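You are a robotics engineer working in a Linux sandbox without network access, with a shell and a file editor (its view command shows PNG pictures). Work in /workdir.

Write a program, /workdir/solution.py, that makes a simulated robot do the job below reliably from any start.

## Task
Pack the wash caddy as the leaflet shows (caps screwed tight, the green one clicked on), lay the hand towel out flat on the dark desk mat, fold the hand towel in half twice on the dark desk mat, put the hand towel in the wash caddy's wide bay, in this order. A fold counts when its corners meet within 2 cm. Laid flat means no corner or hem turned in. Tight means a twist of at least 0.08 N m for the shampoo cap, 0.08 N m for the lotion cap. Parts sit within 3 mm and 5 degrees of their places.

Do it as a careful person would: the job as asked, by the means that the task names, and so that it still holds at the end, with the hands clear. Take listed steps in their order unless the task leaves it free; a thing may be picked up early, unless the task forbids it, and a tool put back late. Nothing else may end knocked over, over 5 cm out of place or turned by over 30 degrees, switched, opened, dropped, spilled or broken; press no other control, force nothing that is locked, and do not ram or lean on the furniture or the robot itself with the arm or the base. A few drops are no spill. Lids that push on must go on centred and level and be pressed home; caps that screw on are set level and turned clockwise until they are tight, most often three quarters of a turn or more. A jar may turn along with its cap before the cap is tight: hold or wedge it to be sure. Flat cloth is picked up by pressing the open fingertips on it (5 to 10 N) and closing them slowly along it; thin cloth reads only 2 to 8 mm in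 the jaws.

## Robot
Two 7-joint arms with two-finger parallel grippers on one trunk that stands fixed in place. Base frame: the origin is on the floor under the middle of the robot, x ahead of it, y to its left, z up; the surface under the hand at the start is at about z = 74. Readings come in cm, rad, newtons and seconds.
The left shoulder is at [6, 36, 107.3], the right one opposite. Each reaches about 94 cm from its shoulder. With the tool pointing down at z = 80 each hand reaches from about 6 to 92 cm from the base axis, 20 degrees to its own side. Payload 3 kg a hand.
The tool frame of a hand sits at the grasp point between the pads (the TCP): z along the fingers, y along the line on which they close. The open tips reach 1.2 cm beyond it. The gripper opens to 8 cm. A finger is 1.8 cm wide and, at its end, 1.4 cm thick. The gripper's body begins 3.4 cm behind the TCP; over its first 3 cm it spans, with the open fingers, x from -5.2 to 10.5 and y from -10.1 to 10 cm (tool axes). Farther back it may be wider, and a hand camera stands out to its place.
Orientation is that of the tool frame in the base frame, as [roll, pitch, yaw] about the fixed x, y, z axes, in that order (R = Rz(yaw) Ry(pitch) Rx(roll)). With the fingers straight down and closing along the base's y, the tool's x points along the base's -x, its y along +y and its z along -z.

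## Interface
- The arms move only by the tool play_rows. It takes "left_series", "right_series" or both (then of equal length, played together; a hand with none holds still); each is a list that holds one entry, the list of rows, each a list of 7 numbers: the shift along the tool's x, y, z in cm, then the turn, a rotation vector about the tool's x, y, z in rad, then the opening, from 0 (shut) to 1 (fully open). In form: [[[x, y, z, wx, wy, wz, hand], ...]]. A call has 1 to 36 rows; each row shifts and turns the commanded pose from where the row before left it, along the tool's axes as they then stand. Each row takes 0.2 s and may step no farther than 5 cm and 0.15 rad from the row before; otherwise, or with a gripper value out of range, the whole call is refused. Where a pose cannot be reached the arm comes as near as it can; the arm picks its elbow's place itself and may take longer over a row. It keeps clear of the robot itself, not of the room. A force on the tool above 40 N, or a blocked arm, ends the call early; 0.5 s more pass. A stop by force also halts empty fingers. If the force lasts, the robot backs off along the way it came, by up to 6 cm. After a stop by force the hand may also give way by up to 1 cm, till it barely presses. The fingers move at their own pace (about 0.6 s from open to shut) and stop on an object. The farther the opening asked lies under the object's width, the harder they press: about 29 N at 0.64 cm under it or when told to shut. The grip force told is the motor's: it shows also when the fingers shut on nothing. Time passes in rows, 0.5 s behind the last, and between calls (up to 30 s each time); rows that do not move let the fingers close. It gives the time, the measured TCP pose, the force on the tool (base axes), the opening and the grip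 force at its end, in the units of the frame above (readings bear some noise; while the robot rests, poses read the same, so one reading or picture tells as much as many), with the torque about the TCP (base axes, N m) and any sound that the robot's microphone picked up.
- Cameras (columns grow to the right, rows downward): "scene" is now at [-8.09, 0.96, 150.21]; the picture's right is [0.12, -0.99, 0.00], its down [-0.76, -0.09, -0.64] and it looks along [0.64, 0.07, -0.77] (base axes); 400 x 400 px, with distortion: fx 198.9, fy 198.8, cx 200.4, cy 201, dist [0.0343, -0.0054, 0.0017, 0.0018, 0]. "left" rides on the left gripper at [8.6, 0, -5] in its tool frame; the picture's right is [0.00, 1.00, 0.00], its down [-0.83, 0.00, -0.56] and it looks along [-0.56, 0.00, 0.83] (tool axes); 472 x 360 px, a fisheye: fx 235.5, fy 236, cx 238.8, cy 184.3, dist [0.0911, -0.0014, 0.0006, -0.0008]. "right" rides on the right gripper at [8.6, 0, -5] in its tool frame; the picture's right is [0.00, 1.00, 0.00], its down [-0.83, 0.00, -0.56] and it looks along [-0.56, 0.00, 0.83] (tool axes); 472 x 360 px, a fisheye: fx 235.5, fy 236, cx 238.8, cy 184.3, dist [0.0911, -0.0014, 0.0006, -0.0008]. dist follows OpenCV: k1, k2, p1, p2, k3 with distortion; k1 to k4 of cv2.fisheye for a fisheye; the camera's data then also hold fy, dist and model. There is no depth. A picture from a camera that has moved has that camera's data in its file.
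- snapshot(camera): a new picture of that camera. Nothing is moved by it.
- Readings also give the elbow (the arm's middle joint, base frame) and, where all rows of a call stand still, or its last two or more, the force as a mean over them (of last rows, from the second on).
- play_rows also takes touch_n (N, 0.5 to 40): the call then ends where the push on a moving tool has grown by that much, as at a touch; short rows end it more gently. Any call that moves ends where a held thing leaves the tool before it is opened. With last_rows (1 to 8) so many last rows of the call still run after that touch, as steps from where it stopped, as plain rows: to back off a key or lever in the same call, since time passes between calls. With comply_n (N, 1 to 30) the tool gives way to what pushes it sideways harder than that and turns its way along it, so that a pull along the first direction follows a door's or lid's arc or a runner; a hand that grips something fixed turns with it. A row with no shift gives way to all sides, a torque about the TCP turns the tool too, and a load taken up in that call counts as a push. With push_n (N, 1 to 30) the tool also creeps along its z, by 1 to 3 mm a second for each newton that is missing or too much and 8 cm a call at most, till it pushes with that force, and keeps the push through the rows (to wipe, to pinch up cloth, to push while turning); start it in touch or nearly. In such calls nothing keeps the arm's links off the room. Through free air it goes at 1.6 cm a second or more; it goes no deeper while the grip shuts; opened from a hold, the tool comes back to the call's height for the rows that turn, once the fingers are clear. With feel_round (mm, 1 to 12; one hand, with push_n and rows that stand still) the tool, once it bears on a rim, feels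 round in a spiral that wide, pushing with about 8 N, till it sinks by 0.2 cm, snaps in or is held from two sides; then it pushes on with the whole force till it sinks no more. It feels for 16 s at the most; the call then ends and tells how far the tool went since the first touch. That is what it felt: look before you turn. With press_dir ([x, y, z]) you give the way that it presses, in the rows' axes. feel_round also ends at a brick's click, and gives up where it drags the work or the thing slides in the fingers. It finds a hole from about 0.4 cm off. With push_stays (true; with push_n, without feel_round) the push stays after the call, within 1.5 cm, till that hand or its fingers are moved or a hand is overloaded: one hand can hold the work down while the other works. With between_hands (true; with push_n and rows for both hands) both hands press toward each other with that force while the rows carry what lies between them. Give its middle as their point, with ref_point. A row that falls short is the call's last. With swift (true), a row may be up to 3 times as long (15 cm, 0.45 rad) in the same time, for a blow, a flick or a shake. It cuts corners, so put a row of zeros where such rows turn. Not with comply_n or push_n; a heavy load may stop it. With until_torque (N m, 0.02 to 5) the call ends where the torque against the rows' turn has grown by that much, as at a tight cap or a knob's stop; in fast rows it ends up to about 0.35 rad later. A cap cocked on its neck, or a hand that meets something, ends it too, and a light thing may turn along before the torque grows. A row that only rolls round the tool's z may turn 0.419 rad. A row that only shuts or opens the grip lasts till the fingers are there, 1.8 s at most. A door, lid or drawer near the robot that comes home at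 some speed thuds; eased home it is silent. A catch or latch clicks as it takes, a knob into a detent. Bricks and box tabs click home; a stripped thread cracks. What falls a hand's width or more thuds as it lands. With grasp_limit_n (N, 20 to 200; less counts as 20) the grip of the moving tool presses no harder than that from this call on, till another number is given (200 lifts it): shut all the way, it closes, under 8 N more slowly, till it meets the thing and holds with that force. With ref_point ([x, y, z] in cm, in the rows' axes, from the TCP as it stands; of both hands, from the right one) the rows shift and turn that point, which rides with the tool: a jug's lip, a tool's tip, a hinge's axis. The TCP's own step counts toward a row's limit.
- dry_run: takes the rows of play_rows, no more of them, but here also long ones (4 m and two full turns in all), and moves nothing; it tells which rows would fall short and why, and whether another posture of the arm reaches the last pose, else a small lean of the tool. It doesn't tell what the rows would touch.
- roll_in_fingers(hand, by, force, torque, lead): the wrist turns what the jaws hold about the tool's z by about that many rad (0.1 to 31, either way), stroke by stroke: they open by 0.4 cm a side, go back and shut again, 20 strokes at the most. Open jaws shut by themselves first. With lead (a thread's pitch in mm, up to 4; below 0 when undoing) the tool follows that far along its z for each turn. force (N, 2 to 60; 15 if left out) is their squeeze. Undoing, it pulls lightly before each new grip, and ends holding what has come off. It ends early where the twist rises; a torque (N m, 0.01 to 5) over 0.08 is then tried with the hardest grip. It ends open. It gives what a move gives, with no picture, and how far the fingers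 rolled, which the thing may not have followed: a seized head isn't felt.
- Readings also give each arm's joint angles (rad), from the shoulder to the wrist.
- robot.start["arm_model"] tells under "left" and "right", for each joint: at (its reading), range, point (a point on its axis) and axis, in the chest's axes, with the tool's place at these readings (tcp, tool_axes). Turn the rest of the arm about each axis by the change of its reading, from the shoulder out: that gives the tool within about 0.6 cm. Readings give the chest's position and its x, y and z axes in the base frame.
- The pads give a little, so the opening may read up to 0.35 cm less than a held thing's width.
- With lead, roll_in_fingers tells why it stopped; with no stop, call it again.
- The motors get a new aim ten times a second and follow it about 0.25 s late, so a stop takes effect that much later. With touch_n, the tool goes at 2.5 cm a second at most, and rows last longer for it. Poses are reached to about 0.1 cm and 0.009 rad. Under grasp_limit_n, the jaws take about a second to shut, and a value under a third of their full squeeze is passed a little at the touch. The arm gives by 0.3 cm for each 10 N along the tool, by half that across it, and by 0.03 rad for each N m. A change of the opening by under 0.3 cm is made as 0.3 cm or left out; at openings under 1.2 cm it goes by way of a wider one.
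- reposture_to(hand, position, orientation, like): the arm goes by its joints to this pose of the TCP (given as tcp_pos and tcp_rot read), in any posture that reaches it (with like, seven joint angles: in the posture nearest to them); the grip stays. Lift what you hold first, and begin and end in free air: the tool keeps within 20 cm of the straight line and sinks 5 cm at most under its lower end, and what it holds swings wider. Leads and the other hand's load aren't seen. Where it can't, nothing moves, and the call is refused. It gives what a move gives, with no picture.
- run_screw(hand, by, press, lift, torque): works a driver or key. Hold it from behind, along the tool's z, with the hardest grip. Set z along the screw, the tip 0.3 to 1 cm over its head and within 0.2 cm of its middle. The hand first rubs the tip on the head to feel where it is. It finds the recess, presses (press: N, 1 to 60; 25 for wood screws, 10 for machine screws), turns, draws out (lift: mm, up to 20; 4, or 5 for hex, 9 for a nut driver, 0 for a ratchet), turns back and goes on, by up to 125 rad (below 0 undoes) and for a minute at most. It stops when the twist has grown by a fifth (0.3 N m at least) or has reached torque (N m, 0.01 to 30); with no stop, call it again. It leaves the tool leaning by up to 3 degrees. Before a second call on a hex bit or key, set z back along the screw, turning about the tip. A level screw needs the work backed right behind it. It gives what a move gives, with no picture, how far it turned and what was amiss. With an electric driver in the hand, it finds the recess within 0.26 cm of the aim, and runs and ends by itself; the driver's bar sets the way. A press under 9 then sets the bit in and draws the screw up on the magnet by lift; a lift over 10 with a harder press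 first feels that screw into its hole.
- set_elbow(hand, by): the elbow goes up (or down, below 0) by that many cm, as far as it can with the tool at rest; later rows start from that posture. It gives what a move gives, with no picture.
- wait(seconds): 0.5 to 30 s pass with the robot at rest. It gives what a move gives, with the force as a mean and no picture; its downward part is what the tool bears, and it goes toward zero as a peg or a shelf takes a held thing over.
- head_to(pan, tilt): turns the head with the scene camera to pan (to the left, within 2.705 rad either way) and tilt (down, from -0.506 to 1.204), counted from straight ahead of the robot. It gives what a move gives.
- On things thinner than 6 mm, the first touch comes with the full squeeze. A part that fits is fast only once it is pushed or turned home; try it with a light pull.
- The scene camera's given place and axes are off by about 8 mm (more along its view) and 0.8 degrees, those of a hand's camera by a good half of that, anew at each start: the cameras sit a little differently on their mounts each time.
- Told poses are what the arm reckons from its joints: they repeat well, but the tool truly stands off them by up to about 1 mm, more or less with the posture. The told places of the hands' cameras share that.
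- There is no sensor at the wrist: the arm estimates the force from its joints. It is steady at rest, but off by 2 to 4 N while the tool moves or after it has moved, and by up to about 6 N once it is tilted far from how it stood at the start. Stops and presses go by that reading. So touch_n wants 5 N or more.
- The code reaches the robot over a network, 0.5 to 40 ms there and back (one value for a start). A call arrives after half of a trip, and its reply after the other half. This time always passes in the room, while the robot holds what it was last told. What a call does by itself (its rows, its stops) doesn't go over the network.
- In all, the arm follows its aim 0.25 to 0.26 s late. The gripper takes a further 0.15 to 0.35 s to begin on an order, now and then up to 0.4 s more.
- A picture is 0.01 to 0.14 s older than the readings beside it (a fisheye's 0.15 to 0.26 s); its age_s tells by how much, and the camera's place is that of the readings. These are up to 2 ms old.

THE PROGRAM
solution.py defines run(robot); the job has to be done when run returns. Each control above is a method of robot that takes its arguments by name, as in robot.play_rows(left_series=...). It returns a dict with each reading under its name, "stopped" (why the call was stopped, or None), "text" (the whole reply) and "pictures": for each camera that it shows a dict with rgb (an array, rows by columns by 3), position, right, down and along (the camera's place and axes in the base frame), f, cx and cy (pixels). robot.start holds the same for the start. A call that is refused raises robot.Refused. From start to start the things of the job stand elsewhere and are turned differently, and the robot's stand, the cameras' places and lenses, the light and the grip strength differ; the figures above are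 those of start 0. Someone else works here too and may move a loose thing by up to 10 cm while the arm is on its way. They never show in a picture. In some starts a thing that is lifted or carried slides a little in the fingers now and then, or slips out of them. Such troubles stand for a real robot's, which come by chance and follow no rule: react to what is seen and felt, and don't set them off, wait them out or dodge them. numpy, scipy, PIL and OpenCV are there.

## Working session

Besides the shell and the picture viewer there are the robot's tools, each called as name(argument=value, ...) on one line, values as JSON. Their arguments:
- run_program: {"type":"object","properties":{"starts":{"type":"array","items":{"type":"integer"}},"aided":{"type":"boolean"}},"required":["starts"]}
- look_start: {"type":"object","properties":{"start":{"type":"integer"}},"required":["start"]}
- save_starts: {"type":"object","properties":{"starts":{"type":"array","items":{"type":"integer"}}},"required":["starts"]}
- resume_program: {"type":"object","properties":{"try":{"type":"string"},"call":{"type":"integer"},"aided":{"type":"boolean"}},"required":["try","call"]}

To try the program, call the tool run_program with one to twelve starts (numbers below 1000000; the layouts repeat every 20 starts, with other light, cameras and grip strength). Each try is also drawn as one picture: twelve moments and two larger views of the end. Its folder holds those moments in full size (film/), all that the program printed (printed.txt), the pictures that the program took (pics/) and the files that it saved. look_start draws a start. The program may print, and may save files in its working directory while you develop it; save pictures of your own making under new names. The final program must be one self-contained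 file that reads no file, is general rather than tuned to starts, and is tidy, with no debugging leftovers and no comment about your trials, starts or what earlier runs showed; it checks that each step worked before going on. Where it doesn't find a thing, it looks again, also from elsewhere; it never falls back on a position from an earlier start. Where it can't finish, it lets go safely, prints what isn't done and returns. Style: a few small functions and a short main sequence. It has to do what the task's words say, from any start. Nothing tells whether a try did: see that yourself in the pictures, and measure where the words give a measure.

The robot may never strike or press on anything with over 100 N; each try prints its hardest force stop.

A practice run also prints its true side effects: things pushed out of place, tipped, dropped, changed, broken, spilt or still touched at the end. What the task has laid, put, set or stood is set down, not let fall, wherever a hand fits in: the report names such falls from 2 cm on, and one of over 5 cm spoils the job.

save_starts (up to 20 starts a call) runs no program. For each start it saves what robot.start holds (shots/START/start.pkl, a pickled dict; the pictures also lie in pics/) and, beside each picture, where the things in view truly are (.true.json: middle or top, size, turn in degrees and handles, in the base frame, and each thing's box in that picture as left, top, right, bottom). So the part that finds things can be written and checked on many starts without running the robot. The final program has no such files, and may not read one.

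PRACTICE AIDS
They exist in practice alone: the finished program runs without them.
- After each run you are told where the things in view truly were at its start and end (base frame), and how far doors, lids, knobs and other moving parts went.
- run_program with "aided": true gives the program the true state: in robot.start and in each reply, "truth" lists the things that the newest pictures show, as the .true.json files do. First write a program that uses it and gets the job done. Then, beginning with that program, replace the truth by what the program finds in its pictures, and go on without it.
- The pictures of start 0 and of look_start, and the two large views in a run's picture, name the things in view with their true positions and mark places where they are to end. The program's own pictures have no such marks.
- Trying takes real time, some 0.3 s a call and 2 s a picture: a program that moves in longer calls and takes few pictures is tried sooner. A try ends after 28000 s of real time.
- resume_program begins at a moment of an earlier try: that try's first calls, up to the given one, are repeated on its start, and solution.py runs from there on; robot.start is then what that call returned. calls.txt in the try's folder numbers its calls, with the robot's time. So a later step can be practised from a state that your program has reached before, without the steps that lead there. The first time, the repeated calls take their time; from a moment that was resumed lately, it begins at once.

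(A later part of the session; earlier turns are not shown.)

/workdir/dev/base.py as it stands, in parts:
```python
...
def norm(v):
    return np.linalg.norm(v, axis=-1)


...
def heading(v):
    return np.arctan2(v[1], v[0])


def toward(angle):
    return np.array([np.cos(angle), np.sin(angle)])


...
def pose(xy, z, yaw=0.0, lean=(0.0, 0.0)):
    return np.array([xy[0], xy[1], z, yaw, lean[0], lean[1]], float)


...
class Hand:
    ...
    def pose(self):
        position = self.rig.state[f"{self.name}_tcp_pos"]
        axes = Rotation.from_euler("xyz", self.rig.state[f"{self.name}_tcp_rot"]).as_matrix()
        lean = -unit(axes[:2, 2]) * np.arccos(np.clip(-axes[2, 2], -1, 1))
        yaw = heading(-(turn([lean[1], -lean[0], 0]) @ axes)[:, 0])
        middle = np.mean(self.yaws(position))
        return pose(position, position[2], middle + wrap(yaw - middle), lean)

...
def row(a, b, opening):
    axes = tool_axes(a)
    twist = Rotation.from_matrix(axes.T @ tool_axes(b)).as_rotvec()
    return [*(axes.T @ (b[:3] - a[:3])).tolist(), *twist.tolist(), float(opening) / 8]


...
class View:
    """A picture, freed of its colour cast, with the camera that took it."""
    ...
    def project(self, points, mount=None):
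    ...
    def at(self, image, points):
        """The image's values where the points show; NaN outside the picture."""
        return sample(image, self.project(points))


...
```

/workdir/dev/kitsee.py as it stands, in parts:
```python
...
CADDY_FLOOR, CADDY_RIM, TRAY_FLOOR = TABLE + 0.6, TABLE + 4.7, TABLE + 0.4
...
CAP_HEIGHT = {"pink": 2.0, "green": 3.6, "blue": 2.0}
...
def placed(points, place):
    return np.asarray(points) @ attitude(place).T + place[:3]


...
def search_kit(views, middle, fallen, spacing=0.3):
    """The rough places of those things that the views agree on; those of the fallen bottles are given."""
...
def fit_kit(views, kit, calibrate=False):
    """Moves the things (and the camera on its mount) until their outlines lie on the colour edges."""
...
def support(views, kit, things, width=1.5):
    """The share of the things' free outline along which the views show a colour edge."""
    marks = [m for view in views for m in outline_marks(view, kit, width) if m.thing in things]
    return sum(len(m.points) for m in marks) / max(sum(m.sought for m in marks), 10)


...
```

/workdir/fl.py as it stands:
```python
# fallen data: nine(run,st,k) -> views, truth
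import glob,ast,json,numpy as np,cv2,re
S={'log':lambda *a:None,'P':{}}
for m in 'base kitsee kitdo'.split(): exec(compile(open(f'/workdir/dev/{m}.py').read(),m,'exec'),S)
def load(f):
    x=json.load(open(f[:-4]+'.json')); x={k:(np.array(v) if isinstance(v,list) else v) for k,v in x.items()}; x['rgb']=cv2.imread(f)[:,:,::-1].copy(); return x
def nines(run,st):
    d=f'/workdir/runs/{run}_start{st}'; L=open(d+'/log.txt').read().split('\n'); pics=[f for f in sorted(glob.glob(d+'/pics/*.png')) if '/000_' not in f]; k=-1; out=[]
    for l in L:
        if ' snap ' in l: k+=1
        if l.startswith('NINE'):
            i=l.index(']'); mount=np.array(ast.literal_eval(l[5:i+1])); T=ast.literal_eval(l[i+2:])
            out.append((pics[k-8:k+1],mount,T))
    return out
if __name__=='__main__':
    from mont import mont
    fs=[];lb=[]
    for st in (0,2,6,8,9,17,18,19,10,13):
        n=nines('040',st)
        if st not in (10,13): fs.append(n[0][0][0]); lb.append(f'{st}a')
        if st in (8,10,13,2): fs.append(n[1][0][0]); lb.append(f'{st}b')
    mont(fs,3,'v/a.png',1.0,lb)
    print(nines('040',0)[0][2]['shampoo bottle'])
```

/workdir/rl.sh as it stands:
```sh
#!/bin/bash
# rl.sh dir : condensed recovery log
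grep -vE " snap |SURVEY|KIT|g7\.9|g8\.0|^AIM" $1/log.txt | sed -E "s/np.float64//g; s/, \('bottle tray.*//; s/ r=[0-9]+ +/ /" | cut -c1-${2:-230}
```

run_program(starts=[0,1,3,5,6,7,9,11,13,14,18,19], aided=true)

```text
start 0: the program ran to its end; ended at 159 s after 88 calls; force stops 0; side effects: none; picture: runs/045_start0/film.png
truly, at the start (base frame, cm): shampoo bottle middle [45.0, -27.8, 79.4], turned -90.0 degrees; lotion bottle middle [62.0, -27.8, 79.4], turned -90.0 degrees; mist bottle middle [53.5, -27.8, 80.2], turned -90.0 degrees; shampoo cap middle [53.5, -34.5, 75.4], turned -90.0 degrees; lotion cap middle [45.0, -34.5, 75.4], turned -90.0 degrees; mist cap middle [62.0, -34.5, 76.2], turned -90.0 degrees; hand towel middle [54.9, 31.5, 76.6], its own corners [[47.3, 41.1, 74.3], [59.6, 38.6, 74.3], [69.5, 27.6, 74.6], [53.3, 38.6, 76.8]], 23% lying open; dark desk mat top [58.5, 9.0, 74.0], turned -90.0 degrees; wash caddy's wide bay top [53.5, -2.4, 74.6], turned -90.0 degrees; wash caddy middle [53.5, -7.0, 76.3], turned -90.0 degrees; wash caddy leaflet middle [81.2, -4.0, 87.3], turned -86.0 degrees; bottle tray middle [53.5, -31.0, 74.6], turned -90.0 degrees
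truly, at the end (base frame, cm): shampoo bottle middle [61.6, -16.9, 79.6], turned -90.0 degrees; lotion bottle middle [53.5, -16.9, 79.6], turned -90.0 degrees; mist bottle middle [45.3, -16.8, 80.4], turned -90.0 degrees; shampoo cap middle [53.5, -34.5, 75.4], turned -90.0 degrees; lotion cap middle [45.0, -34.5, 75.4], turned -90.0 degrees; mist cap middle [62.0, -34.5, 76.2], turned -90.0 degrees; hand towel middle [54.9, 31.5, 76.6], its own corners [[47.3, 41.1, 74.3], [59.6, 38.6, 74.3], [69.5, 27.6, 74.6], [53.3, 38.6, 76.8]], 23% lying open; dark desk mat top [58.5, 9.0, 74.0], turned -90.0 degrees; wash caddy's wide bay top [53.5, -2.4, 74.6], turned -90.0 degrees; bottle tray middle [53.5, -31.0, 74.6], turned -90.0 degrees; wash caddy middle [53.5, -7.0, 76.3], turned -90.0 degrees; wash caddy leaflet middle [81.2, -4.0, 87.3], turned -86.0 degrees

start 1: the program ran to its end; ended at 172 s after 96 calls; force stops 0; side effects: none; picture: runs/045_start1/film.png
truly, at the start (base frame, cm): shampoo bottle middle [50.0, -42.8, 79.4], turned -90.0 degrees; lotion bottle middle [67.0, -42.8, 79.4], turned -90.0 degrees; mist bottle middle [58.5, -42.8, 80.2], turned -90.0 degrees; shampoo cap middle [58.5, -49.5, 75.4], turned -90.0 degrees; lotion cap middle [50.0, -49.5, 75.4], turned -90.0 degrees; mist cap middle [67.0, -49.5, 76.2], turned -90.0 degrees; hand towel middle [59.9, 16.5, 76.6], its own corners [[52.3, 26.1, 74.3], [64.6, 23.6, 74.3], [74.5, 12.6, 74.6], [58.3, 23.6, 76.8]], 23% lying open; dark desk mat top [63.5, -6.0, 74.0], turned -90.0 degrees; wash caddy's wide bay top [58.5, -17.4, 74.6], turned -90.0 degrees; wash caddy middle [58.5, -22.0, 76.3], turned -90.0 degrees; bottle tray middle [58.5, -46.0,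 74.6], turned -90.0 degrees; wash caddy leaflet middle [86.7, -20.3, 87.3], turned -92.0 degrees
truly, at the end (base frame, cm): shampoo bottle middle [66.7, -31.8, 79.6], turned -90.0 degrees; lotion bottle middle [58.6, -31.7, 79.6], turned -90.0 degrees; mist bottle middle [50.3, -31.8, 80.4], turned -90.0 degrees; shampoo cap middle [58.5, -49.5, 75.4], turned -90.0 degrees; lotion cap middle [50.0, -49.5, 75.4], turned -90.0 degrees; mist cap middle [67.0, -49.5, 76.2], turned -90.0 degrees; hand towel middle [59.9, 16.5, 76.6], its own corners [[52.3, 26.1, 74.3], [64.6, 23.6, 74.3], [74.5, 12.6, 74.6], [58.3, 23.6, 76.8]], 23% lying open; dark desk mat top [63.5, -6.0, 74.0], turned -90.0 degrees; wash caddy's wide bay top [58.5, -17.4, 74.6], turned -90.0 degrees; bottle tray middle [58.5, -46.0, 74.6], turned -90.0 degrees; wash caddy middle [58.5, -22.0, 76.3], turned -90.0 degrees; wash caddy leaflet middle [86.7, -20.3, 87.3], turned -92.0 degrees
trying again: stopped in row 2 (right hand): the held thing left the tool; the commanded pose is now the measured one

start 3: the program ran to its end; ended at 160 s after 88 calls; force stops 0; side effects: none; picture: runs/045_start3/film.png
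truly, at the start (base frame, cm): shampoo bottle middle [45.0, -47.8, 79.4], turned -90.0 degrees; lotion bottle middle [62.0, -47.8, 79.4], turned -90.0 degrees; mist bottle middle [53.5, -47.8, 80.2], turned -90.0 degrees; shampoo cap middle [53.5, -54.5, 75.4], turned -90.0 degrees; lotion cap middle [45.0, -54.5, 75.4], turned -90.0 degrees; mist cap middle [62.0, -54.5, 76.2], turned -90.0 degrees; hand towel middle [54.9, 11.5, 76.6], its own corners [[47.3, 21.1, 74.3], [59.6, 18.6, 74.3], [69.5, 7.6, 74.6], [53.3, 18.6, 76.8]], 23% lying open; dark desk mat top [58.5, -11.0, 74.0], turned -90.0 degrees; wash caddy's wide bay top [53.5, -22.4, 74.6], turned -90.0 degrees; bottle tray middle [53.5, -51.0, 74.6], turned -90.0 degrees; wash caddy middle [53.5, -27.0, 76.3], turned -90.0 degrees; wash caddy leaflet middle [82.9, -26.4, 87.3], turned -93.0 degrees; socket bar switch middle [93.9, 14.8, 82.1], turned to -6.0 degrees (shut -6.0, open 6.0)
truly, at the end (base frame, cm): shampoo bottle middle [61.8, -36.9, 79.6], turned -90.0 degrees; lotion bottle middle [53.5, -36.9, 79.6], turned -90.0 degrees; mist bottle middle [45.4, -36.9, 80.4], turned -90.0 degrees; shampoo cap middle [53.5, -54.5, 75.4], turned -90.0 degrees; lotion cap middle [45.0, -54.5, 75.4], turned -90.0 degrees; mist cap middle [62.0, -54.5, 76.2], turned -90.0 degrees; hand towel middle [54.9, 11.5, 76.6], its own corners [[47.3, 21.1, 74.3], [59.6, 18.6, 74.3], [69.5, 7.6, 74.6], [53.3, 18.6, 76.8]], 23% lying open; dark desk mat top [58.5, -11.0, 74.0], turned -90.0 degrees; wash caddy's wide bay top [53.5, -22.4, 74.6], turned -90.0 degrees; bottle tray middle [53.5, -51.0, 74.6], turned -90.0 degrees; wash caddy middle [53.5, -27.0, 76.3], turned -90.0 degrees; wash caddy leaflet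 middle [82.9, -26.4, 87.3], turned -93.0 degrees; socket bar switch middle [93.9, 14.8, 82.1], turned to -6.0 degrees (shut -6.0, open 6.0)
truly, parts that move: socket bar switch turns from -6 (shut) to 6 (open) degrees: -6 at the start, -6 to -6 on the way, -6 at the end

start 5: the program ran to its end; ended at 130 s after 76 calls; force stops 0; side effects: none; picture: runs/045_start5/film.png
truly, at the start (base frame, cm): shampoo bottle middle [45.0, -32.8, 79.4], turned -90.0 degrees; lotion bottle middle [62.0, -32.8, 79.4], turned -90.0 degrees; mist bottle middle [53.5, -32.8, 80.2], turned -90.0 degrees; shampoo cap middle [53.5, -39.5, 75.4], turned -90.0 degrees; lotion cap middle [45.0, -39.5, 75.4], turned -90.0 degrees; mist cap middle [62.0, -39.5, 76.2], turned -90.0 degrees; hand towel middle [54.9, 26.5, 76.6], its own corners [[47.3, 36.1, 74.3], [59.6, 33.6, 74.3], [69.5, 22.6, 74.6], [53.3, 33.6, 76.8]], 23% lying open; dark desk mat top [58.5, 4.0, 74.0], turned -90.0 degrees; wash caddy's wide bay top [53.5, -7.4, 74.6], turned -90.0 degrees; wash caddy middle [53.5, -12.0, 76.3], turned -90.0 degrees; wash caddy leaflet middle [81.5, -9.9, 87.3], turned -86.0 degrees; bottle tray middle [53.5, -36.0, 74.6], turned -90.0 degrees
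truly, at the end (base frame, cm): shampoo bottle middle [61.7, -21.9, 79.6], turned -90.0 degrees; lotion bottle middle [53.4, -21.8, 79.6], turned -90.0 degrees; mist bottle middle [45.3, -21.9, 80.4], turned -90.0 degrees; shampoo cap middle [53.5, -39.5, 75.4], turned -90.0 degrees; lotion cap middle [45.0, -39.5, 75.4], turned -90.0 degrees; mist cap middle [62.0, -39.5, 76.2], turned -90.0 degrees; hand towel middle [54.9, 26.5, 76.6], its own corners [[47.3, 36.1, 74.3], [59.6, 33.6, 74.3], [69.5, 22.6, 74.6], [53.3, 33.6, 76.8]], 23% lying open; dark desk mat top [58.5, 4.0, 74.0], turned -90.0 degrees; wash caddy's wide bay top [53.5, -7.4, 74.6], turned -90.0 degrees; bottle tray middle [53.5, -36.0, 74.6], turned -90.0 degrees; wash caddy middle [53.5, -12.0, 76.3], turned -90.0 degrees; wash caddy leaflet middle [81.5, -9.9, 87.3], turned -86.0 degrees

start 6: the program ran to its end; ended at 218 s after 112 calls; force stops 0; side effects: none; picture: runs/045_start6/film.png
truly, at the start (base frame, cm): shampoo bottle middle [35.0, -47.8, 79.4], turned -90.0 degrees; lotion bottle middle [52.0, -47.8, 79.4], turned -90.0 degrees; mist bottle middle [43.5, -47.8, 80.2], turned -90.0 degrees; shampoo cap middle [43.5, -54.5, 75.4], turned -90.0 degrees; lotion cap middle [35.0, -54.5, 75.4], turned -90.0 degrees; mist cap middle [52.0, -54.5, 76.2], turned -90.0 degrees; hand towel middle [44.9, 11.5, 76.6], its own corners [[37.3, 21.1, 74.3], [49.6, 18.6, 74.3], [59.5, 7.6, 74.6], [43.3, 18.6, 76.8]], 23% lying open; dark desk mat top [48.5, -11.0, 74.0], turned -90.0 degrees; wash caddy's wide bay top [43.5, -22.4, 74.6], turned -90.0 degrees; wash caddy middle [43.5, -27.0, 76.3], turned -90.0 degrees; socket bar switch middle [83.9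, 14.8, 82.1], turned to -6.0 degrees (shut -6.0, open 6.0); wash caddy leaflet middle [71.5, -25.4, 87.3], turned -92.0 degrees; bottle tray middle [43.5, -51.0, 74.6], turned -90.0 degrees
truly, at the end (base frame, cm): shampoo bottle middle [51.8, -36.9, 79.6], turned -90.0 degrees; lotion bottle middle [43.5, -36.9, 79.6], turned -90.0 degrees; mist bottle middle [35.3, -36.8, 80.4], turned -90.0 degrees; shampoo cap middle [43.5, -54.5, 75.4], turned -90.0 degrees; lotion cap middle [35.0, -54.5, 75.4], turned -90.0 degrees; mist cap middle [52.0, -54.5, 76.2], turned -90.0 degrees; hand towel middle [44.9, 11.5, 76.6], its own corners [[37.3, 21.1, 74.3], [49.6, 18.6, 74.3], [59.5, 7.6, 74.6], [43.3, 18.6, 76.8]], 23% lying open; dark desk mat top [48.5, -11.0, 74.0], turned -90.0 degrees; wash caddy's wide bay top [43.5, -22.4, 74.6], turned -90.0 degrees; bottle tray middle [43.5, -51.0, 74.6], turned -90.0 degrees; wash caddy middle [43.5, -27.0, 76.3], turned -90.0 degrees; wash caddy leaflet middle [71.5, -25.4, 87.3], turned -92.0 degrees
truly, parts that move: socket bar switch turns from -6 (shut) to 6 (open) degrees: -6 at the start, -6 to -6 on the way, -6 at the end

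start 7: the program ran to its end; ended at 277 s after 135 calls; force stops 0; side effects: none; picture: runs/045_start7/film.png
truly, at the start (base frame, cm): shampoo bottle middle [40.0, -47.8, 79.4], turned -90.0 degrees; lotion bottle middle [57.0, -47.8, 79.4], turned -90.0 degrees; mist bottle middle [48.5, -47.8, 80.2], turned -90.0 degrees; shampoo cap middle [48.5, -54.5, 75.4], turned -90.0 degrees; lotion cap middle [40.0, -54.5, 75.4], turned -90.0 degrees; mist cap middle [57.0, -54.5, 76.2], turned -90.0 degrees; hand towel middle [49.9, 11.5, 76.6], its own corners [[42.3, 21.1, 74.3], [54.6, 18.6, 74.3], [64.5, 7.6, 74.6], [48.3, 18.6, 76.8]], 23% lying open; dark desk mat top [53.5, -11.0, 74.0], turned -90.0 degrees; wash caddy's wide bay top [48.5, -22.4, 74.6], turned -90.0 degrees; wash caddy middle [48.5, -27.0, 76.3], turned -90.0 degrees; socket bar switch middle [88.9, 14.8, 82.1], turned to -6.0 degrees (shut -6.0, open 6.0); bottle tray middle [48.5, -51.0, 74.6], turned -90.0 degrees; wash caddy leaflet middle [75.5, -28.0, 87.3], turned -90.0 degrees
truly, at the end (base frame, cm): shampoo bottle middle [56.7, -36.9, 79.6], turned -90.0 degrees; lotion bottle middle [48.4, -36.8, 79.6], turned -90.0 degrees; mist bottle middle [40.4, -36.8, 80.4], turned -90.0 degrees; shampoo cap middle [48.5, -54.5, 75.4], turned -90.0 degrees; lotion cap middle [40.0, -54.5, 75.4], turned -90.0 degrees; mist cap middle [57.0, -54.5, 76.2], turned -90.0 degrees; hand towel middle [49.9, 11.5, 76.6], its own corners [[42.3, 21.1, 74.3], [54.6, 18.6, 74.3], [64.5, 7.6, 74.6], [48.3, 18.6, 76.8]], 23% lying open; dark desk mat top [53.5, -11.0, 74.0], turned -90.0 degrees; wash caddy's wide bay top [48.5, -22.4, 74.6], turned -90.0 degrees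; bottle tray middle [48.5, -51.1, 74.6], turned -90.0 degrees; wash caddy middle [48.5, -27.0, 76.3], turned -90.0 degrees; wash caddy leaflet middle [75.5, -28.0, 87.3], turned -90.0 degrees
truly, parts that move: socket bar switch turns from -6 (shut) to 6 (open) degrees: -6 at the start, -6 to -6 on the way, -6 at the end

start 9: the program ran to its end; ended at 160 s after 88 calls; force stops 0; side effects: none; picture: runs/045_start9/film.png
truly, at the start (base frame, cm): shampoo bottle middle [35.0, -32.8, 79.4], turned -90.0 degrees; lotion bottle middle [52.0, -32.8, 79.4], turned -90.0 degrees; mist bottle middle [43.5, -32.8, 80.2], turned -90.0 degrees; shampoo cap middle [43.5, -39.5, 75.4], turned -90.0 degrees; lotion cap middle [35.0, -39.5, 75.4], turned -90.0 degrees; mist cap middle [52.0, -39.5, 76.2], turned -90.0 degrees; hand towel middle [44.9, 26.5, 76.6], its own corners [[37.3, 36.1, 74.3], [49.6, 33.6, 74.3], [59.5, 22.6, 74.6], [43.3, 33.6, 76.8]], 23% lying open; dark desk mat top [48.5, 4.0, 74.0], turned -90.0 degrees; wash caddy's wide bay top [43.5, -7.4, 74.6], turned -90.0 degrees; wash caddy leaflet middle [70.5, -13.0, 87.3], turned -90.0 degrees; socket bar switch middle [83.9, 29.8, 82.1], turned to -6.0 degrees (shut -6.0, open 6.0); bottle tray middle [43.5, -36.0, 74.6], turned -90.0 degrees; wash caddy middle [43.5, -12.0, 76.3], turned -90.0 degrees
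truly, at the end (base frame, cm): shampoo bottle middle [51.7, -21.9, 79.6], turned -90.0 degrees; lotion bottle middle [43.5, -21.9, 79.6], turned -90.0 degrees; mist bottle middle [35.4, -21.9, 80.4], turned -90.0 degrees; shampoo cap middle [43.5, -39.5, 75.4], turned -90.0 degrees; lotion cap middle [35.0, -39.5, 75.4], turned -90.0 degrees; mist cap middle [52.0, -39.5, 76.2], turned -90.0 degrees; hand towel middle [44.9, 26.5, 76.6], its own corners [[37.3, 36.1, 74.3], [49.6, 33.6, 74.3], [59.5, 22.6, 74.6], [43.3, 33.6, 76.8]], 23% lying open; dark desk mat top [48.5, 4.0, 74.0], turned -90.0 degrees; wash caddy's wide bay top [43.5, -7.4, 74.6], turned -90.0 degrees; bottle tray middle [43.5, -36.0, 74.6], turned -90.0 degrees; wash caddy middle [43.5, -12.0, 76.3], turned -90.0 degrees; wash caddy leaflet middle [70.5, -13.0, 87.3], turned -90.0 degrees; socket bar switch middle [83.9, 29.8, 82.1], turned to -6.0 degrees (shut -6.0, open 6.0)
truly, parts that move: socket bar switch turns from -6 (shut) to 6 (open) degrees: -6 at the start, -6 to -6 on the way, -6 at the end

start 11: the program ran to its end; ended at 277 s after 141 calls; force stops 0; side effects: none; picture: runs/045_start11/film.png
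truly, at the start (base frame, cm): shampoo bottle middle [40.0, -37.8, 79.4], turned -90.0 degrees; lotion bottle middle [57.0, -37.8, 79.4], turned -90.0 degrees; mist bottle middle [48.5, -37.8, 80.2], turned -90.0 degrees; shampoo cap middle [48.5, -44.5, 75.4], turned -90.0 degrees; lotion cap middle [40.0, -44.5, 75.4], turned -90.0 degrees; mist cap middle [57.0, -44.5, 76.2], turned -90.0 degrees; hand towel middle [49.9, 21.5, 76.6], its own corners [[42.3, 31.1, 74.3], [54.6, 28.6, 74.3], [64.5, 17.6, 74.6], [48.3, 28.6, 76.8]], 23% lying open; dark desk mat top [53.5, -1.0, 74.0], turned -90.0 degrees; wash caddy's wide bay top [48.5, -12.4, 74.6], turned -90.0 degrees; wash caddy middle [48.5, -17.0, 76.3], turned -90.0 degrees; bottle tray middle [48.5, -41.0, 74.6], turned -90.0 degrees; wash caddy leaflet middle [77.7, -14.3, 87.3], turned -93.0 degrees; socket bar switch middle [88.9, 24.8, 82.1], turned to -6.0 degrees (shut -6.0, open 6.0)
truly, at the end (base frame, cm): shampoo bottle middle [56.6, -26.9, 79.6], turned -90.0 degrees; lotion bottle middle [48.5, -26.8, 79.6], turned -90.0 degrees; mist bottle middle [40.4, -26.9, 80.4], turned -90.0 degrees; shampoo cap middle [48.5, -44.5, 75.4], turned -90.0 degrees; lotion cap middle [40.0, -44.5, 75.4], turned -90.0 degrees; mist cap middle [57.0, -44.5, 76.2], turned -90.0 degrees; hand towel middle [49.9, 21.5, 76.6], its own corners [[42.3, 31.1, 74.3], [54.6, 28.6, 74.3], [64.5, 17.6, 74.6], [48.3, 28.6, 76.8]], 23% lying open; dark desk mat top [53.5, -1.0, 74.0], turned -90.0 degrees; wash caddy's wide bay top [48.5, -12.4, 74.6], turned -90.0 degrees; bottle tray middle [48.5, -41.0, 74.6], turned -90.0 degrees; wash caddy middle [48.5, -17.0, 76.3], turned -90.0 degrees; wash caddy leaflet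 middle [77.8, -14.3, 87.3], turned -92.0 degrees
truly, parts that move: socket bar switch turns from -6 (shut) to 6 (open) degrees: -6 at the start, -6 to -6 on the way, -6 at the end

start 13: the program ran to its end; ended at 202 s after 106 calls; force stops 0; side effects: none; picture: runs/045_start13/film.png
truly, at the start (base frame, cm): shampoo bottle middle [35.0, -37.8, 79.4], turned -90.0 degrees; lotion bottle middle [52.0, -37.8, 79.4], turned -90.0 degrees; mist bottle middle [43.5, -37.8, 80.2], turned -90.0 degrees; shampoo cap middle [43.5, -44.5, 75.4], turned -90.0 degrees; lotion cap middle [35.0, -44.5, 75.4], turned -90.0 degrees; mist cap middle [52.0, -44.5, 76.2], turned -90.0 degrees; hand towel middle [44.9, 21.5, 76.6], its own corners [[37.3, 31.1, 74.3], [49.6, 28.6, 74.3], [59.5, 17.6, 74.6], [43.3, 28.6, 76.8]], 23% lying open; dark desk mat top [48.5, -1.0, 74.0], turned -90.0 degrees; wash caddy's wide bay top [43.5, -12.4, 74.6], turned -90.0 degrees; wash caddy middle [43.5, -17.0, 76.3], turned -90.0 degrees; wash caddy leaflet middle [71.8, -15.1, 87.3], turned -84.0 degrees; bottle tray middle [43.5, -41.0, 74.6], turned -90.0 degrees; socket bar switch middle [83.9, 24.8, 82.1], turned to -6.0 degrees (shut -6.0, open 6.0)
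truly, at the end (base frame, cm): shampoo bottle middle [51.8, -26.7, 79.6], turned -90.0 degrees; lotion bottle middle [43.5, -26.8, 79.6], turned -90.0 degrees; mist bottle middle [35.2, -26.7, 80.4], turned -90.0 degrees; shampoo cap middle [43.5, -44.5, 75.4], turned -90.0 degrees; lotion cap middle [35.0, -44.5, 75.4], turned -90.0 degrees; mist cap middle [52.0, -44.5, 76.2], turned -90.0 degrees; hand towel middle [44.9, 21.5, 76.6], its own corners [[37.3, 31.1, 74.3], [49.6, 28.6, 74.3], [59.5, 17.6, 74.6], [43.3, 28.6, 76.8]], 23% lying open; dark desk mat top [48.5, -1.0, 74.0], turned -90.0 degrees; wash caddy's wide bay top [43.5, -12.4, 74.6], turned -90.0 degrees; bottle tray middle [43.5, -41.1, 74.6], turned -90.0 degrees; wash caddy middle [43.5, -17.0, 76.3], turned -90.0 degrees; wash caddy leaflet middle [71.8, -15.1, 87.3], turned -84.0 degrees
truly, parts that move: socket bar switch turns from -6 (shut) to 6 (open) degrees: -6 at the start, -6 to -6 on the way, -6 at the end

start 14: the program ran to its end; ended at 186 s after 101 calls; force stops 0; side effects: none; picture: runs/045_start14/film.png
truly, at the start (base frame, cm): shampoo bottle middle [40.0, -37.8, 79.4], turned -90.0 degrees; lotion bottle middle [57.0, -37.8, 79.4], turned -90.0 degrees; mist bottle middle [48.5, -37.8, 80.2], turned -90.0 degrees; shampoo cap middle [48.5, -44.5, 75.4], turned -90.0 degrees; lotion cap middle [40.0, -44.5, 75.4], turned -90.0 degrees; mist cap middle [57.0, -44.5, 76.2], turned -90.0 degrees; hand towel middle [49.9, 21.5, 76.6], its own corners [[42.3, 31.1, 74.3], [54.6, 28.6, 74.3], [64.5, 17.6, 74.6], [48.3, 28.6, 76.8]], 23% lying open; dark desk mat top [53.5, -1.0, 74.0], turned -90.0 degrees; wash caddy's wide bay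 top [48.5, -12.4, 74.6], turned -90.0 degrees; bottle tray middle [48.5, -41.0, 74.6], turned -90.0 degrees; wash caddy leaflet middle [77.9, -15.3, 87.3], turned -91.0 degrees; wash caddy middle [48.5, -17.0, 76.3], turned -90.0 degrees; socket bar switch middle [88.9, 24.8, 82.1], turned to -6.0 degrees (shut -6.0, open 6.0)
truly, at the end (base frame, cm): shampoo bottle middle [56.6, -26.9, 79.6], turned -90.0 degrees; lotion bottle middle [48.4, -26.8, 79.6], turned -90.0 degrees; mist bottle middle [40.2, -26.7, 80.4], turned -90.0 degrees; shampoo cap middle [44.6, -42.6, 75.4], turned 47.0 degrees; lotion cap middle [40.0, -44.5, 75.4], turned -90.0 degrees; mist cap middle [57.0, -44.5, 76.2], turned -90.0 degrees; hand towel middle [49.9, 21.5, 76.6], its own corners [[42.3, 31.1, 74.3], [54.6, 28.6, 74.3], [64.5, 17.6, 74.6], [48.3, 28.6, 76.8]], 23% lying open; dark desk mat top [53.5, -1.0, 74.0], turned -90.0 degrees; wash caddy's wide bay top [48.5, -12.4, 74.6], turned -90.0 degrees; bottle tray middle [48.5, -41.0, 74.6], turned -90.0 degrees; wash caddy middle [48.5, -17.0, 76.3], turned -90.0 degrees; wash caddy leaflet middle [77.9, -15.3, 87.3], turned -91.0 degrees
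truly, parts that move: socket bar switch turns from -6 (shut) to 6 (open) degrees: -6 at the start, -6 to -6 on the way, -6 at the end

start 18: the program ran to its end; ended at 360 s after 174 calls; force stops 0; side effects: none; picture: runs/045_start18/film.png
truly, at the start (base frame, cm): shampoo bottle middle [45.0, -42.8, 79.4], turned -90.0 degrees; lotion bottle middle [62.0, -42.8, 79.4], turned -90.0 degrees; mist bottle middle [53.5, -42.8, 80.2], turned -90.0 degrees; shampoo cap middle [53.5, -49.5, 75.4], turned -90.0 degrees; lotion cap middle [45.0, -49.5, 75.4], turned -90.0 degrees; mist cap middle [62.0, -49.5, 76.2], turned -90.0 degrees; hand towel middle [54.9, 16.5, 76.6], its own corners [[47.3, 26.1, 74.3], [59.6, 23.6, 74.3], [69.5, 12.6, 74.6], [53.3, 23.6, 76.8]], 23% lying open; dark desk mat top [58.5, -6.0, 74.0], turned -90.0 degrees; wash caddy's wide bay top [53.5, -17.4, 74.6], turned -90.0 degrees; wash caddy middle [53.5, -22.0, 76.3], turned -90.0 degrees; bottle tray middle [53.5, -46.0, 74.6], turned -90.0 degrees; wash caddy leaflet middle [83.1, -19.7, 87.3], turned -98.0 degrees; socket bar switch middle [93.9, 19.8, 82.1], turned to -6.0 degrees (shut -6.0, open 6.0)
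truly, at the end (base frame, cm): shampoo bottle middle [61.7, -31.7, 79.6], turned -90.0 degrees; lotion bottle middle [53.6, -31.9, 79.6], turned -90.0 degrees; mist bottle middle [45.2, -31.8, 80.4], turned -90.0 degrees; shampoo cap middle [53.5, -49.5, 75.4], turned -90.0 degrees; lotion cap middle [45.0, -49.5, 75.4], turned -90.0 degrees; mist cap middle [62.0, -49.5, 76.2], turned -90.0 degrees; hand towel middle [54.9, 16.5, 76.6], its own corners [[47.3, 26.1, 74.3], [59.6, 23.6, 74.3], [69.5, 12.6, 74.6], [53.3, 23.6, 76.8]], 23% lying open; dark desk mat top [58.5, -6.0, 74.0], turned -90.0 degrees; wash caddy's wide bay top [53.5, -17.4, 74.6], turned -90.0 degrees; bottle tray middle [53.5, -46.0, 74.6], turned -90.0 degrees; wash caddy middle [53.5, -22.0, 76.3], turned -90.0 degrees; wash caddy leaflet middle [83.1, -19.7, 87.3], turned -98.0 degrees
truly, parts that move: socket bar switch turns from -6 (shut) to 6 (open) degrees: -6 at the start, -6 to -6 on the way, -6 at the end
trying again: stopped in row 4 (right hand): the held thing left the tool; the commanded pose is now the measured one

start 19: the program ran to its end; ended at 202 s after 106 calls; force stops 0; side effects: none; picture: runs/045_start19/film.png
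truly, at the start (base frame, cm): shampoo bottle middle [50.0, -47.8, 79.4], turned -90.0 degrees; lotion bottle middle [67.0, -47.8, 79.4], turned -90.0 degrees; mist bottle middle [58.5, -47.8, 80.2], turned -90.0 degrees; shampoo cap middle [58.5, -54.5, 75.4], turned -90.0 degrees; lotion cap middle [50.0, -54.5, 75.4], turned -90.0 degrees; mist cap middle [67.0, -54.5, 76.2], turned -90.0 degrees; hand towel middle [59.9, 11.5, 76.6], its own corners [[52.3, 21.1, 74.3], [64.6, 18.6, 74.3], [74.5, 7.6, 74.6], [58.3, 18.6, 76.8]], 23% lying open; dark desk mat top [63.5, -11.0, 74.0], turned -90.0 degrees; wash caddy's wide bay top [58.5, -22.4, 74.6], turned -90.0 degrees; wash caddy middle [58.5, -27.0, 76.3], turned -90.0 degrees; bottle tray middle [58.5, -51.0, 74.6], turned -90.0 degrees; wash caddy leaflet middle [87.0, -24.2, 87.3], turned -83.0 degrees; socket bar switch middle [98.9, 14.8, 82.1], turned to -6.0 degrees (shut -6.0, open 6.0)
truly, at the end (base frame, cm): shampoo bottle middle [66.7, -36.9, 79.6], turned -90.0 degrees; lotion bottle middle [58.4, -36.8, 79.6], turned -90.0 degrees; mist bottle middle [50.2, -36.7, 80.4], turned -90.0 degrees; shampoo cap middle [59.6, -55.9, 75.4], turned -96.0 degrees; lotion cap middle [50.0, -55.0, 75.4], turned -90.0 degrees; mist cap middle [67.0, -54.7, 76.2], turned -89.0 degrees; hand towel middle [59.9, 11.5, 76.6], its own corners [[52.3, 21.1, 74.3], [64.6, 18.6, 74.3], [74.5, 7.6, 74.6], [58.3, 18.6, 76.8]], 23% lying open; dark desk mat top [63.5, -11.0, 74.0], turned -90.0 degrees; wash caddy's wide bay top [58.5, -22.4, 74.6], turned -90.0 degrees; bottle tray middle [58.5, -51.4, 74.6], turned -89.0 degrees; wash caddy middle [58.5, -27.0, 76.3], turned -90.0 degrees; wash caddy leaflet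 middle [87.0, -24.2, 87.3], turned -83.0 degrees
truly, parts that move: socket bar switch turns from -6 (shut) to 6 (open) degrees: -6 at the start, -6 to -6 on the way, -6 at the end
```

```bash
cd /workdir; for s in 0 1 3 5 6 7 9 11 13 14 18 19; do echo "== $s: $(grep -E '^(RAISE|LABEL|TROUBLE|NEXT|DROP)' runs/045_start$s/log.txt | sed -E "s/^NEXT \('(.)[a-z]*', '(.)[a-z]*'\).*/N\1\2/; s/^DROP.*/DROP/; s/^RAISE \[.*\]/RAISE/; s/^TROUBLE.*/TROUBLE/; s/LABEL /L/" | tr '\n' ' ')"; done; ./rl.sh runs/045_start1 200| grep -B8 -A3 TROUBLE;  ./rl.sh runs/045_start18 200| grep -B8 -A3 TROUBLE
```

```text
== 0: DROP Nbg L0.0 Nbp L0.0 Nbb L0.0 Ncp 
== 1: L0.0 DROP Nbg TROUBLE Nbg L0.0 Nbb L0.0 Ncp 
== 3: DROP Nbg L0.0 Nbp L0.0 Nbb L0.0 Ncp 
== 5: L0.0 L0.0 DROP Nbb L0.0 Ncp 
== 6: DROP Nbp RAISE 7.3 1 0.1 1.4 Nbp L0.0 Nbg L0.0 Nbb L0.0 Ncp 
== 7: L0.0 DROP Nbb L0.0 Nbg RAISE 1.8 1 0.1 1.47 Nbg RAISE 7.3 1 0.1 1.47 Nbg L0.0 Ncp 
== 9: DROP Nbp L0.0 Nbg L0.0 Nbb L0.0 Ncp 
== 11: L0.0 L0.0 DROP Nbb RAISE 1.8 -1 0.1 1.71 Nbb RAISE 7.3 1 0.1 1.49 Nbb L1.0 Nbb L0.0 Ncp 
== 13: L0.0 DROP Nbg RAISE 7.3 1 0.1 1.48 Nbg L0.0 Nbb L0.0 Ncp 
== 14: L0.0 L0.0 DROP Nbb RAISE 7.3 1 0.1 1.47 Nbb L0.0 Ncp 
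== 18: DROP Nbp RAISE 1.8 -1 0.1 1.47 Nbp RAISE 7.3 1 0.1 1.49 TROUBLE Nbp RAISE 7.3 1 0.1 1.5 Nbp L1.0 Nbp L0.0 Nbg L0.0 Nbb L0.0 Ncp 
== 19: L0.0 DROP Nbg RAISE 7.3 1 0.1 1.49 Nbg L0.0 Nbb L0.0 Ncp 
  #35 t=59.7 r:p[58.51, -42.74, 90.43] F[1.1, 0.5, -2.5] g6.95 q[0.1, 0.3, -0.1, 2.1, -0.5, 1.1, -0.1]
RESUME 35
NEXT ('bottle', 'green') [57.81, -45.75, 74.38, 0.49, 0.0, 0.0] [('shampoo bottle', [66.7, -31.8, 79.6], -90.0, 0), ('lotion bottle', [67.0, -42.8, 79.4], -90.0, 0), ('mist bottle', [57.8, -45.8, 80.2
  #49 t=88.0 r:p[57.8, -45.66, 90.02] F[1.0, 0.7, -1.4] g6.16 q[-0.1, 0.3, -0.1, 2.1, -0.2, 0.9, -0.5]
  #51 t=89.0 r:p[57.71, -45.86, 87.96] F[0.3, 1.0, -1.1] g6.16 q[-0.1, 0.3, -0.1, 2.1, -0.2, 0.9, -0.5]
  #52 t=91.5 {'touch_n': 8} r:p[57.87, -45.7, 82.98] F[0.2, 1.3, -0.6] g6.16 q[-0.1, 0.4, -0.1, 2.1, -0.2, 0.8, -0.5]
  #53 t=93.1 r:p[57.88, -45.7, 82.97] F[0.2, 1.3, -0.8] g3.57 q[-0.1, 0.4, -0.1, 2.1, -0.2, 0.8, -0.5]
  #54 t=94.3 r:p[57.83, -45.67, 84.41] F[-0.2, 0.5, -0.3] g2.55 q[-0.1, 0.4, -0.1, 2.1, -0.2, 0.8, -0.5] stopped in row 2 (right hand): the held thing left the tool; the commanded pose is now the meas
TROUBLE stopped in row 2 (right hand): the held thing left the tool; the commanded pose is now the measured one
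  #55 t=95.8 r:p[57.83, -45.67, 84.42] F[-0.3, 0.5, -0.2] g5.47 q[-0.1, 0.4, -0.1, 2.1, -0.2, 0.8, -0.5]
  #56 t=97.0 r:p[57.8, -45.68, 90.46] F[1.5, 1.5, -1.3] g5.47 q[-0.1, 0.3, -0.1, 2.1, -0.2, 0.9, -0.5]
NEXT ('bottle', 'green') [57.6, -45.57, 74.39, 0.47, 0.0, 0.0] [('shampoo bottle', [66.7, -31.8, 79.6], -90.0, 0), ('lotion bottle', [67.0, -42.8, 79.4], -90.0, 0), ('mist bottle', [57.6, -45.6, 80.2]
FALLEN pink [(0.8126649076517151), (0.5916870415647921)] [[51.49, -17.35, 76.36, -0.04, 1.58, 0.03], [59.71, -17.23, 76.33, 0.06, -1.57, -0.02]]
NEXT ('bottle', 'pink') [51.49, -17.37, 76.37, -0.04, 1.58, 0.04] [('shampoo bottle', [56.5, -17.4, 76.4], -90.0, 90), ('lotion bottle', [62.0, -42.8, 79.4], -90.0, 0), ('mist bottle', [54.0, -42.8, 8
RAISE [58.9, -17.19, 77.46, 3.17, 0.1, 0.0] 7.3 1 0.1 1.49
  #62 t=134.0 r:p[59.49, -17.12, 84.48] F[0.3, 0.0, -0.2] g5.47 q[0.0, 0.5, 0.3, 2.1, -0.2, 0.7, -2.7]
  #64 t=137.8 {'touch_n': 8} r:p[58.95, -17.12, 77.48] F[-0.7, -0.8, 0.4] g5.47 q[0.1, 0.6, 0.3, 2.1, -0.2, 0.6, -2.7]
  #65 t=139.4 r:p[58.95, -17.13, 77.48] F[-0.6, -0.6, 0.4] g3.58 q[0.1, 0.6, 0.3, 2.1, -0.2, 0.6, -2.7]
  #66 t=140.3 r:p[58.95, -17.19, 79.0] F[0.0, -1.3, -0.6] g3.58 q[0.1, 0.6, 0.3, 2.1, -0.2, 0.6, -2.7]
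  #67 t=141.7 r:p[58.93, -17.25, 91.74] F[1.8, -0.5, 1.5] g0.0 q[-0.0, 0.3, 0.4, 2.1, -0.1, 0.9, -2.8] stopped in row 4 (right hand): the held thing left the tool; the commanded pose is now the measur
TROUBLE stopped in row 4 (right hand): the held thing left the tool; the commanded pose is now the measured one
  #68 t=143.4 r:p[58.93, -17.24, 91.72] F[1.0, -0.8, 0.6] g5.47 q[-0.0, 0.3, 0.4, 2.1, -0.1, 0.9, -2.8]
  #69 t=144.2 r:p[58.93, -17.24, 91.72] F[1.1, -0.7, 0.6] g5.47 q[-0.0, 0.3, 0.4, 2.1, -0.1, 0.9, -2.8]
FALLEN pink [(0.6157894736842106), (0.7913043478260869)] [[63.0, -16.04, 76.2, 3.41, -1.5, -0.37], [54.93, -18.04, 76.45, 3.36, 1.56, 0.38]]
```

```bash
cd /workdir && cat > f10.py <<'E'
from fl import *
globals().update({k:v for k,v in S.items() if not k.startswith('__')})
rows=[]
for st in (8,10,13):
    ps,mount,T=nines('040',st)[1]; t=T['lotion cap']; print(t); row=[]
    for p in ps:
        v=View(load(p),mount); c=v.project(np.array(t['centre'])); im=cv2.getRectSubPix(cv2.imread(p),(56,56),tuple(map(float,c)))
        row.append(cv2.resize(im,None,fx=3,fy=3,interpolation=cv2.INTER_CUBIC))
    rows.append(np.hstack(row))
cv2.imwrite('v/a.png',np.uint8(np.clip(np.vstack(rows)*1.5,0,255)))
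E
python3 f10.py; grep -h "^DROP ('cap" runs/040_*/log.txt | wc -l
```

```text
{'name': 'lotion cap', 'centre': [42.2, -37.5, 75.9], 'size': [2.9, 2.9, 2.0], 'yaw': 159.0, 'tilt': 90, 'foot_top_z': [74.0, 77.7]}
{'name': 'lotion cap', 'centre': [42.1, -44.5, 75.9], 'size': [2.9, 2.9, 2.0], 'yaw': 19.0, 'tilt': 90, 'foot_top_z': [73.9, 77.8]}
{'name': 'lotion cap', 'centre': [42.1, -36.3, 75.9], 'size': [2.9, 2.9, 2.0], 'yaw': -77.0, 'tilt': 90, 'foot_top_z': [74.2, 77.5]}
12
```

View /workdir/v/a.png

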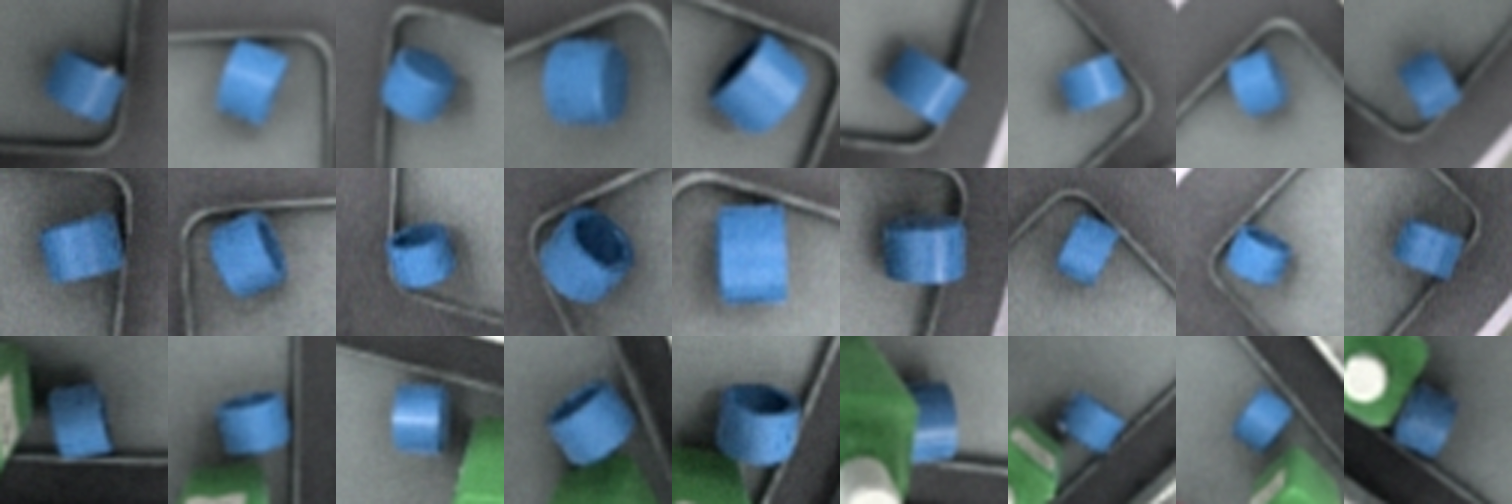

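```bash
cd /workdir && cat > f11.py <<'E'
from fl import *
globals().update({k:v for k,v in S.items() if not k.startswith('__')})
NAMES={('cap','pink'):'shampoo cap',('cap','green'):'mist cap',('cap','blue'):'lotion cap'}
for st in (8,10,13):
  ps,mount,T=nines('040',st)[1]
  for n in (6,9):
    views=[View(load(p),mount) for p in ps][:n]; mid=views[1].camera['position'][:2]+[10,0]
    kit=fit_kit(views,search_kit(views,mid,{}))
    for thing in NAMES:
        if thing not in kit or (n==9 and thing[1]!='blue'): continue
        h=CAP_HEIGHT[thing[1]]
        gs=[pose(kit[thing][:2]-h/2*toward(y),TRAY_FLOOR+1.45,y,np.pi/2*toward(y)) for y in np.arange(0,3,0.8)]
        fits=[fit_kit(views,{'caddy':kit['caddy'],thing:g}) for g in gs]; sc=[support(views,f,[thing]) for f in fits]; p=fits[np.argmax(sc)][thing]
        L=np.array([v.at(v.hsv[...,2],placed([(0,0,0),(0,0,h)],p)) for v in views]); top=np.nanmedian([v.at(v.hsv[...,2],placed([(0,0,h/2)],p)+[0,0,1.4]) for v in views])
        print(st,n,thing,T[NAMES[thing]]['tilt'],T[NAMES[thing]]['yaw'],round(support(views,kit,[thing]),2),np.round(sc,2),(placed([0,0,h/2],p)-T[NAMES[thing]]['centre']).round(1),np.degrees([norm(p[4:]),heading(p[4:])]).round(),(L/top).T.round(2).tolist() if thing[1]=='blue' else '')
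E
python3 f11.py
```

```text
8 6 ('cap', 'pink') 0 -99.0 0.91 [0.69 0.57 0.6  0.65] [-0.1  0.1  0.1] [99. -5.] 
8 6 ('cap', 'green') 0 -84.0 0.97 [0.4  0.34 0.33 0.43] [ 0.   0.1 -0. ] [109. 142.] 
8 6 ('cap', 'blue') 90 159.0 0.66 [0.54 0.91 0.91 0.48] [-0.1  0.   0.1] [92. 69.] [[0.3700000047683716, 1.0099999904632568, 1.0099999904632568, 0.9300000071525574, 0.1599999964237213, 0.5799999833106995], [0.7599999904632568, 0.7300000190734863, 0.6000000238418579, 0.5899999737739563, 1.0199999809265137, 0.7599999904632568]]
8 9 ('cap', 'blue') 90 159.0 0.67 [0.53 0.92 0.92 0.49] [-0.1 -0.   0. ] [92. 70.] [[0.36000001430511475, 0.9700000286102295, 0.9800000190734863, 0.8999999761581421, 0.1599999964237213, 0.5600000023841858, 0.7599999904632568, 1.0099999904632568, 0.6700000166893005], [0.7400000095367432, 0.7099999785423279, 0.5799999833106995, 0.5799999833106995, 0.9900000095367432, 0.7400000095367432, 0.8799999952316284, 0.699999988079071, 0.6600000262260437]]
10 6 ('cap', 'pink') 0 -91.0 1.0 [0.68 0.64 0.71 0.68] [ 0.1 -0.1  0.1] [73. 92.] 
10 6 ('cap', 'green') 0 -90.0 0.27 [0.24 0.47 0.49 0.21] [-7.5  7.6  0.3] [91. 86.] 
10 6 ('cap', 'blue') 90 19.0 0.59 [0.58 0.57 0.98 0.98] [ 0.1 -0.1  0. ] [ 91. 109.] [[0.6399999856948853, 1.0, 1.100000023841858, 0.9599999785423279, 0.7699999809265137, 0.4399999976158142], [0.800000011920929, 0.5699999928474426, 0.49000000953674316, 0.3799999952316284, 1.0, 0.9599999785423279]]
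10 9 ('cap', 'blue') 90 19.0 0.59 [0.57 0.58 0.98 0.97] [ 0.1 -0.1 -0. ] [ 91. 109.] [[0.6000000238418579, 0.9900000095367432, 1.0800000429153442, 0.9399999976158142, 0.7200000286102295, 0.41999998688697815, 0.8700000047683716, 1.1200000047683716, 0.6399999856948853], [0.8199999928474426, 0.5600000023841858, 0.47999998927116394, 0.3700000047683716, 1.0199999809265137, 0.949999988079071, 0.699999988079071, 0.6399999856948853, 0.7400000095367432]]
13 6 ('cap', 'pink') 0 -90.0 0.93 [0.66 0.64 0.71 0.69] [0.1 0.1 0.1] [ 73. 108.] 
13 6 ('cap', 'green') 0 -90.0 0.89 [0.31 0.24 0.36 0.41] [-0.7  0.6  1.8] [ 57. 147.] 
13 6 ('cap', 'blue') 90 -77.0 0.72 [0.86 0.86 0.57 0.47] [0.1 0.1 0. ] [88. 12.] [[0.4699999988079071, 0.5799999833106995, 1.2699999809265137, 0.46000000834465027, 0.3400000035762787, 0.7699999809265137], [0.6899999976158142, 0.9800000190734863, 0.5, 1.0, 0.8199999928474426, 0.6000000238418579]]
13 9 ('cap', 'blue') 90 -77.0 0.69 [0.91 0.91 0.51 0.46] [0.1 0.1 0. ] [88. 13.] [[0.4699999988079071, 0.5899999737739563, 1.2799999713897705, 0.4699999988079071, 0.3499999940395355, 0.7699999809265137, 0.6700000166893005, 0.8600000143051147, 0.7599999904632568], [0.6899999976158142, 0.9900000095367432, 0.5099999904632568, 1.0099999904632568, 0.8299999833106995, 0.6100000143051147, 0.7400000095367432, 0.6800000071525574, 0.5]]
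```

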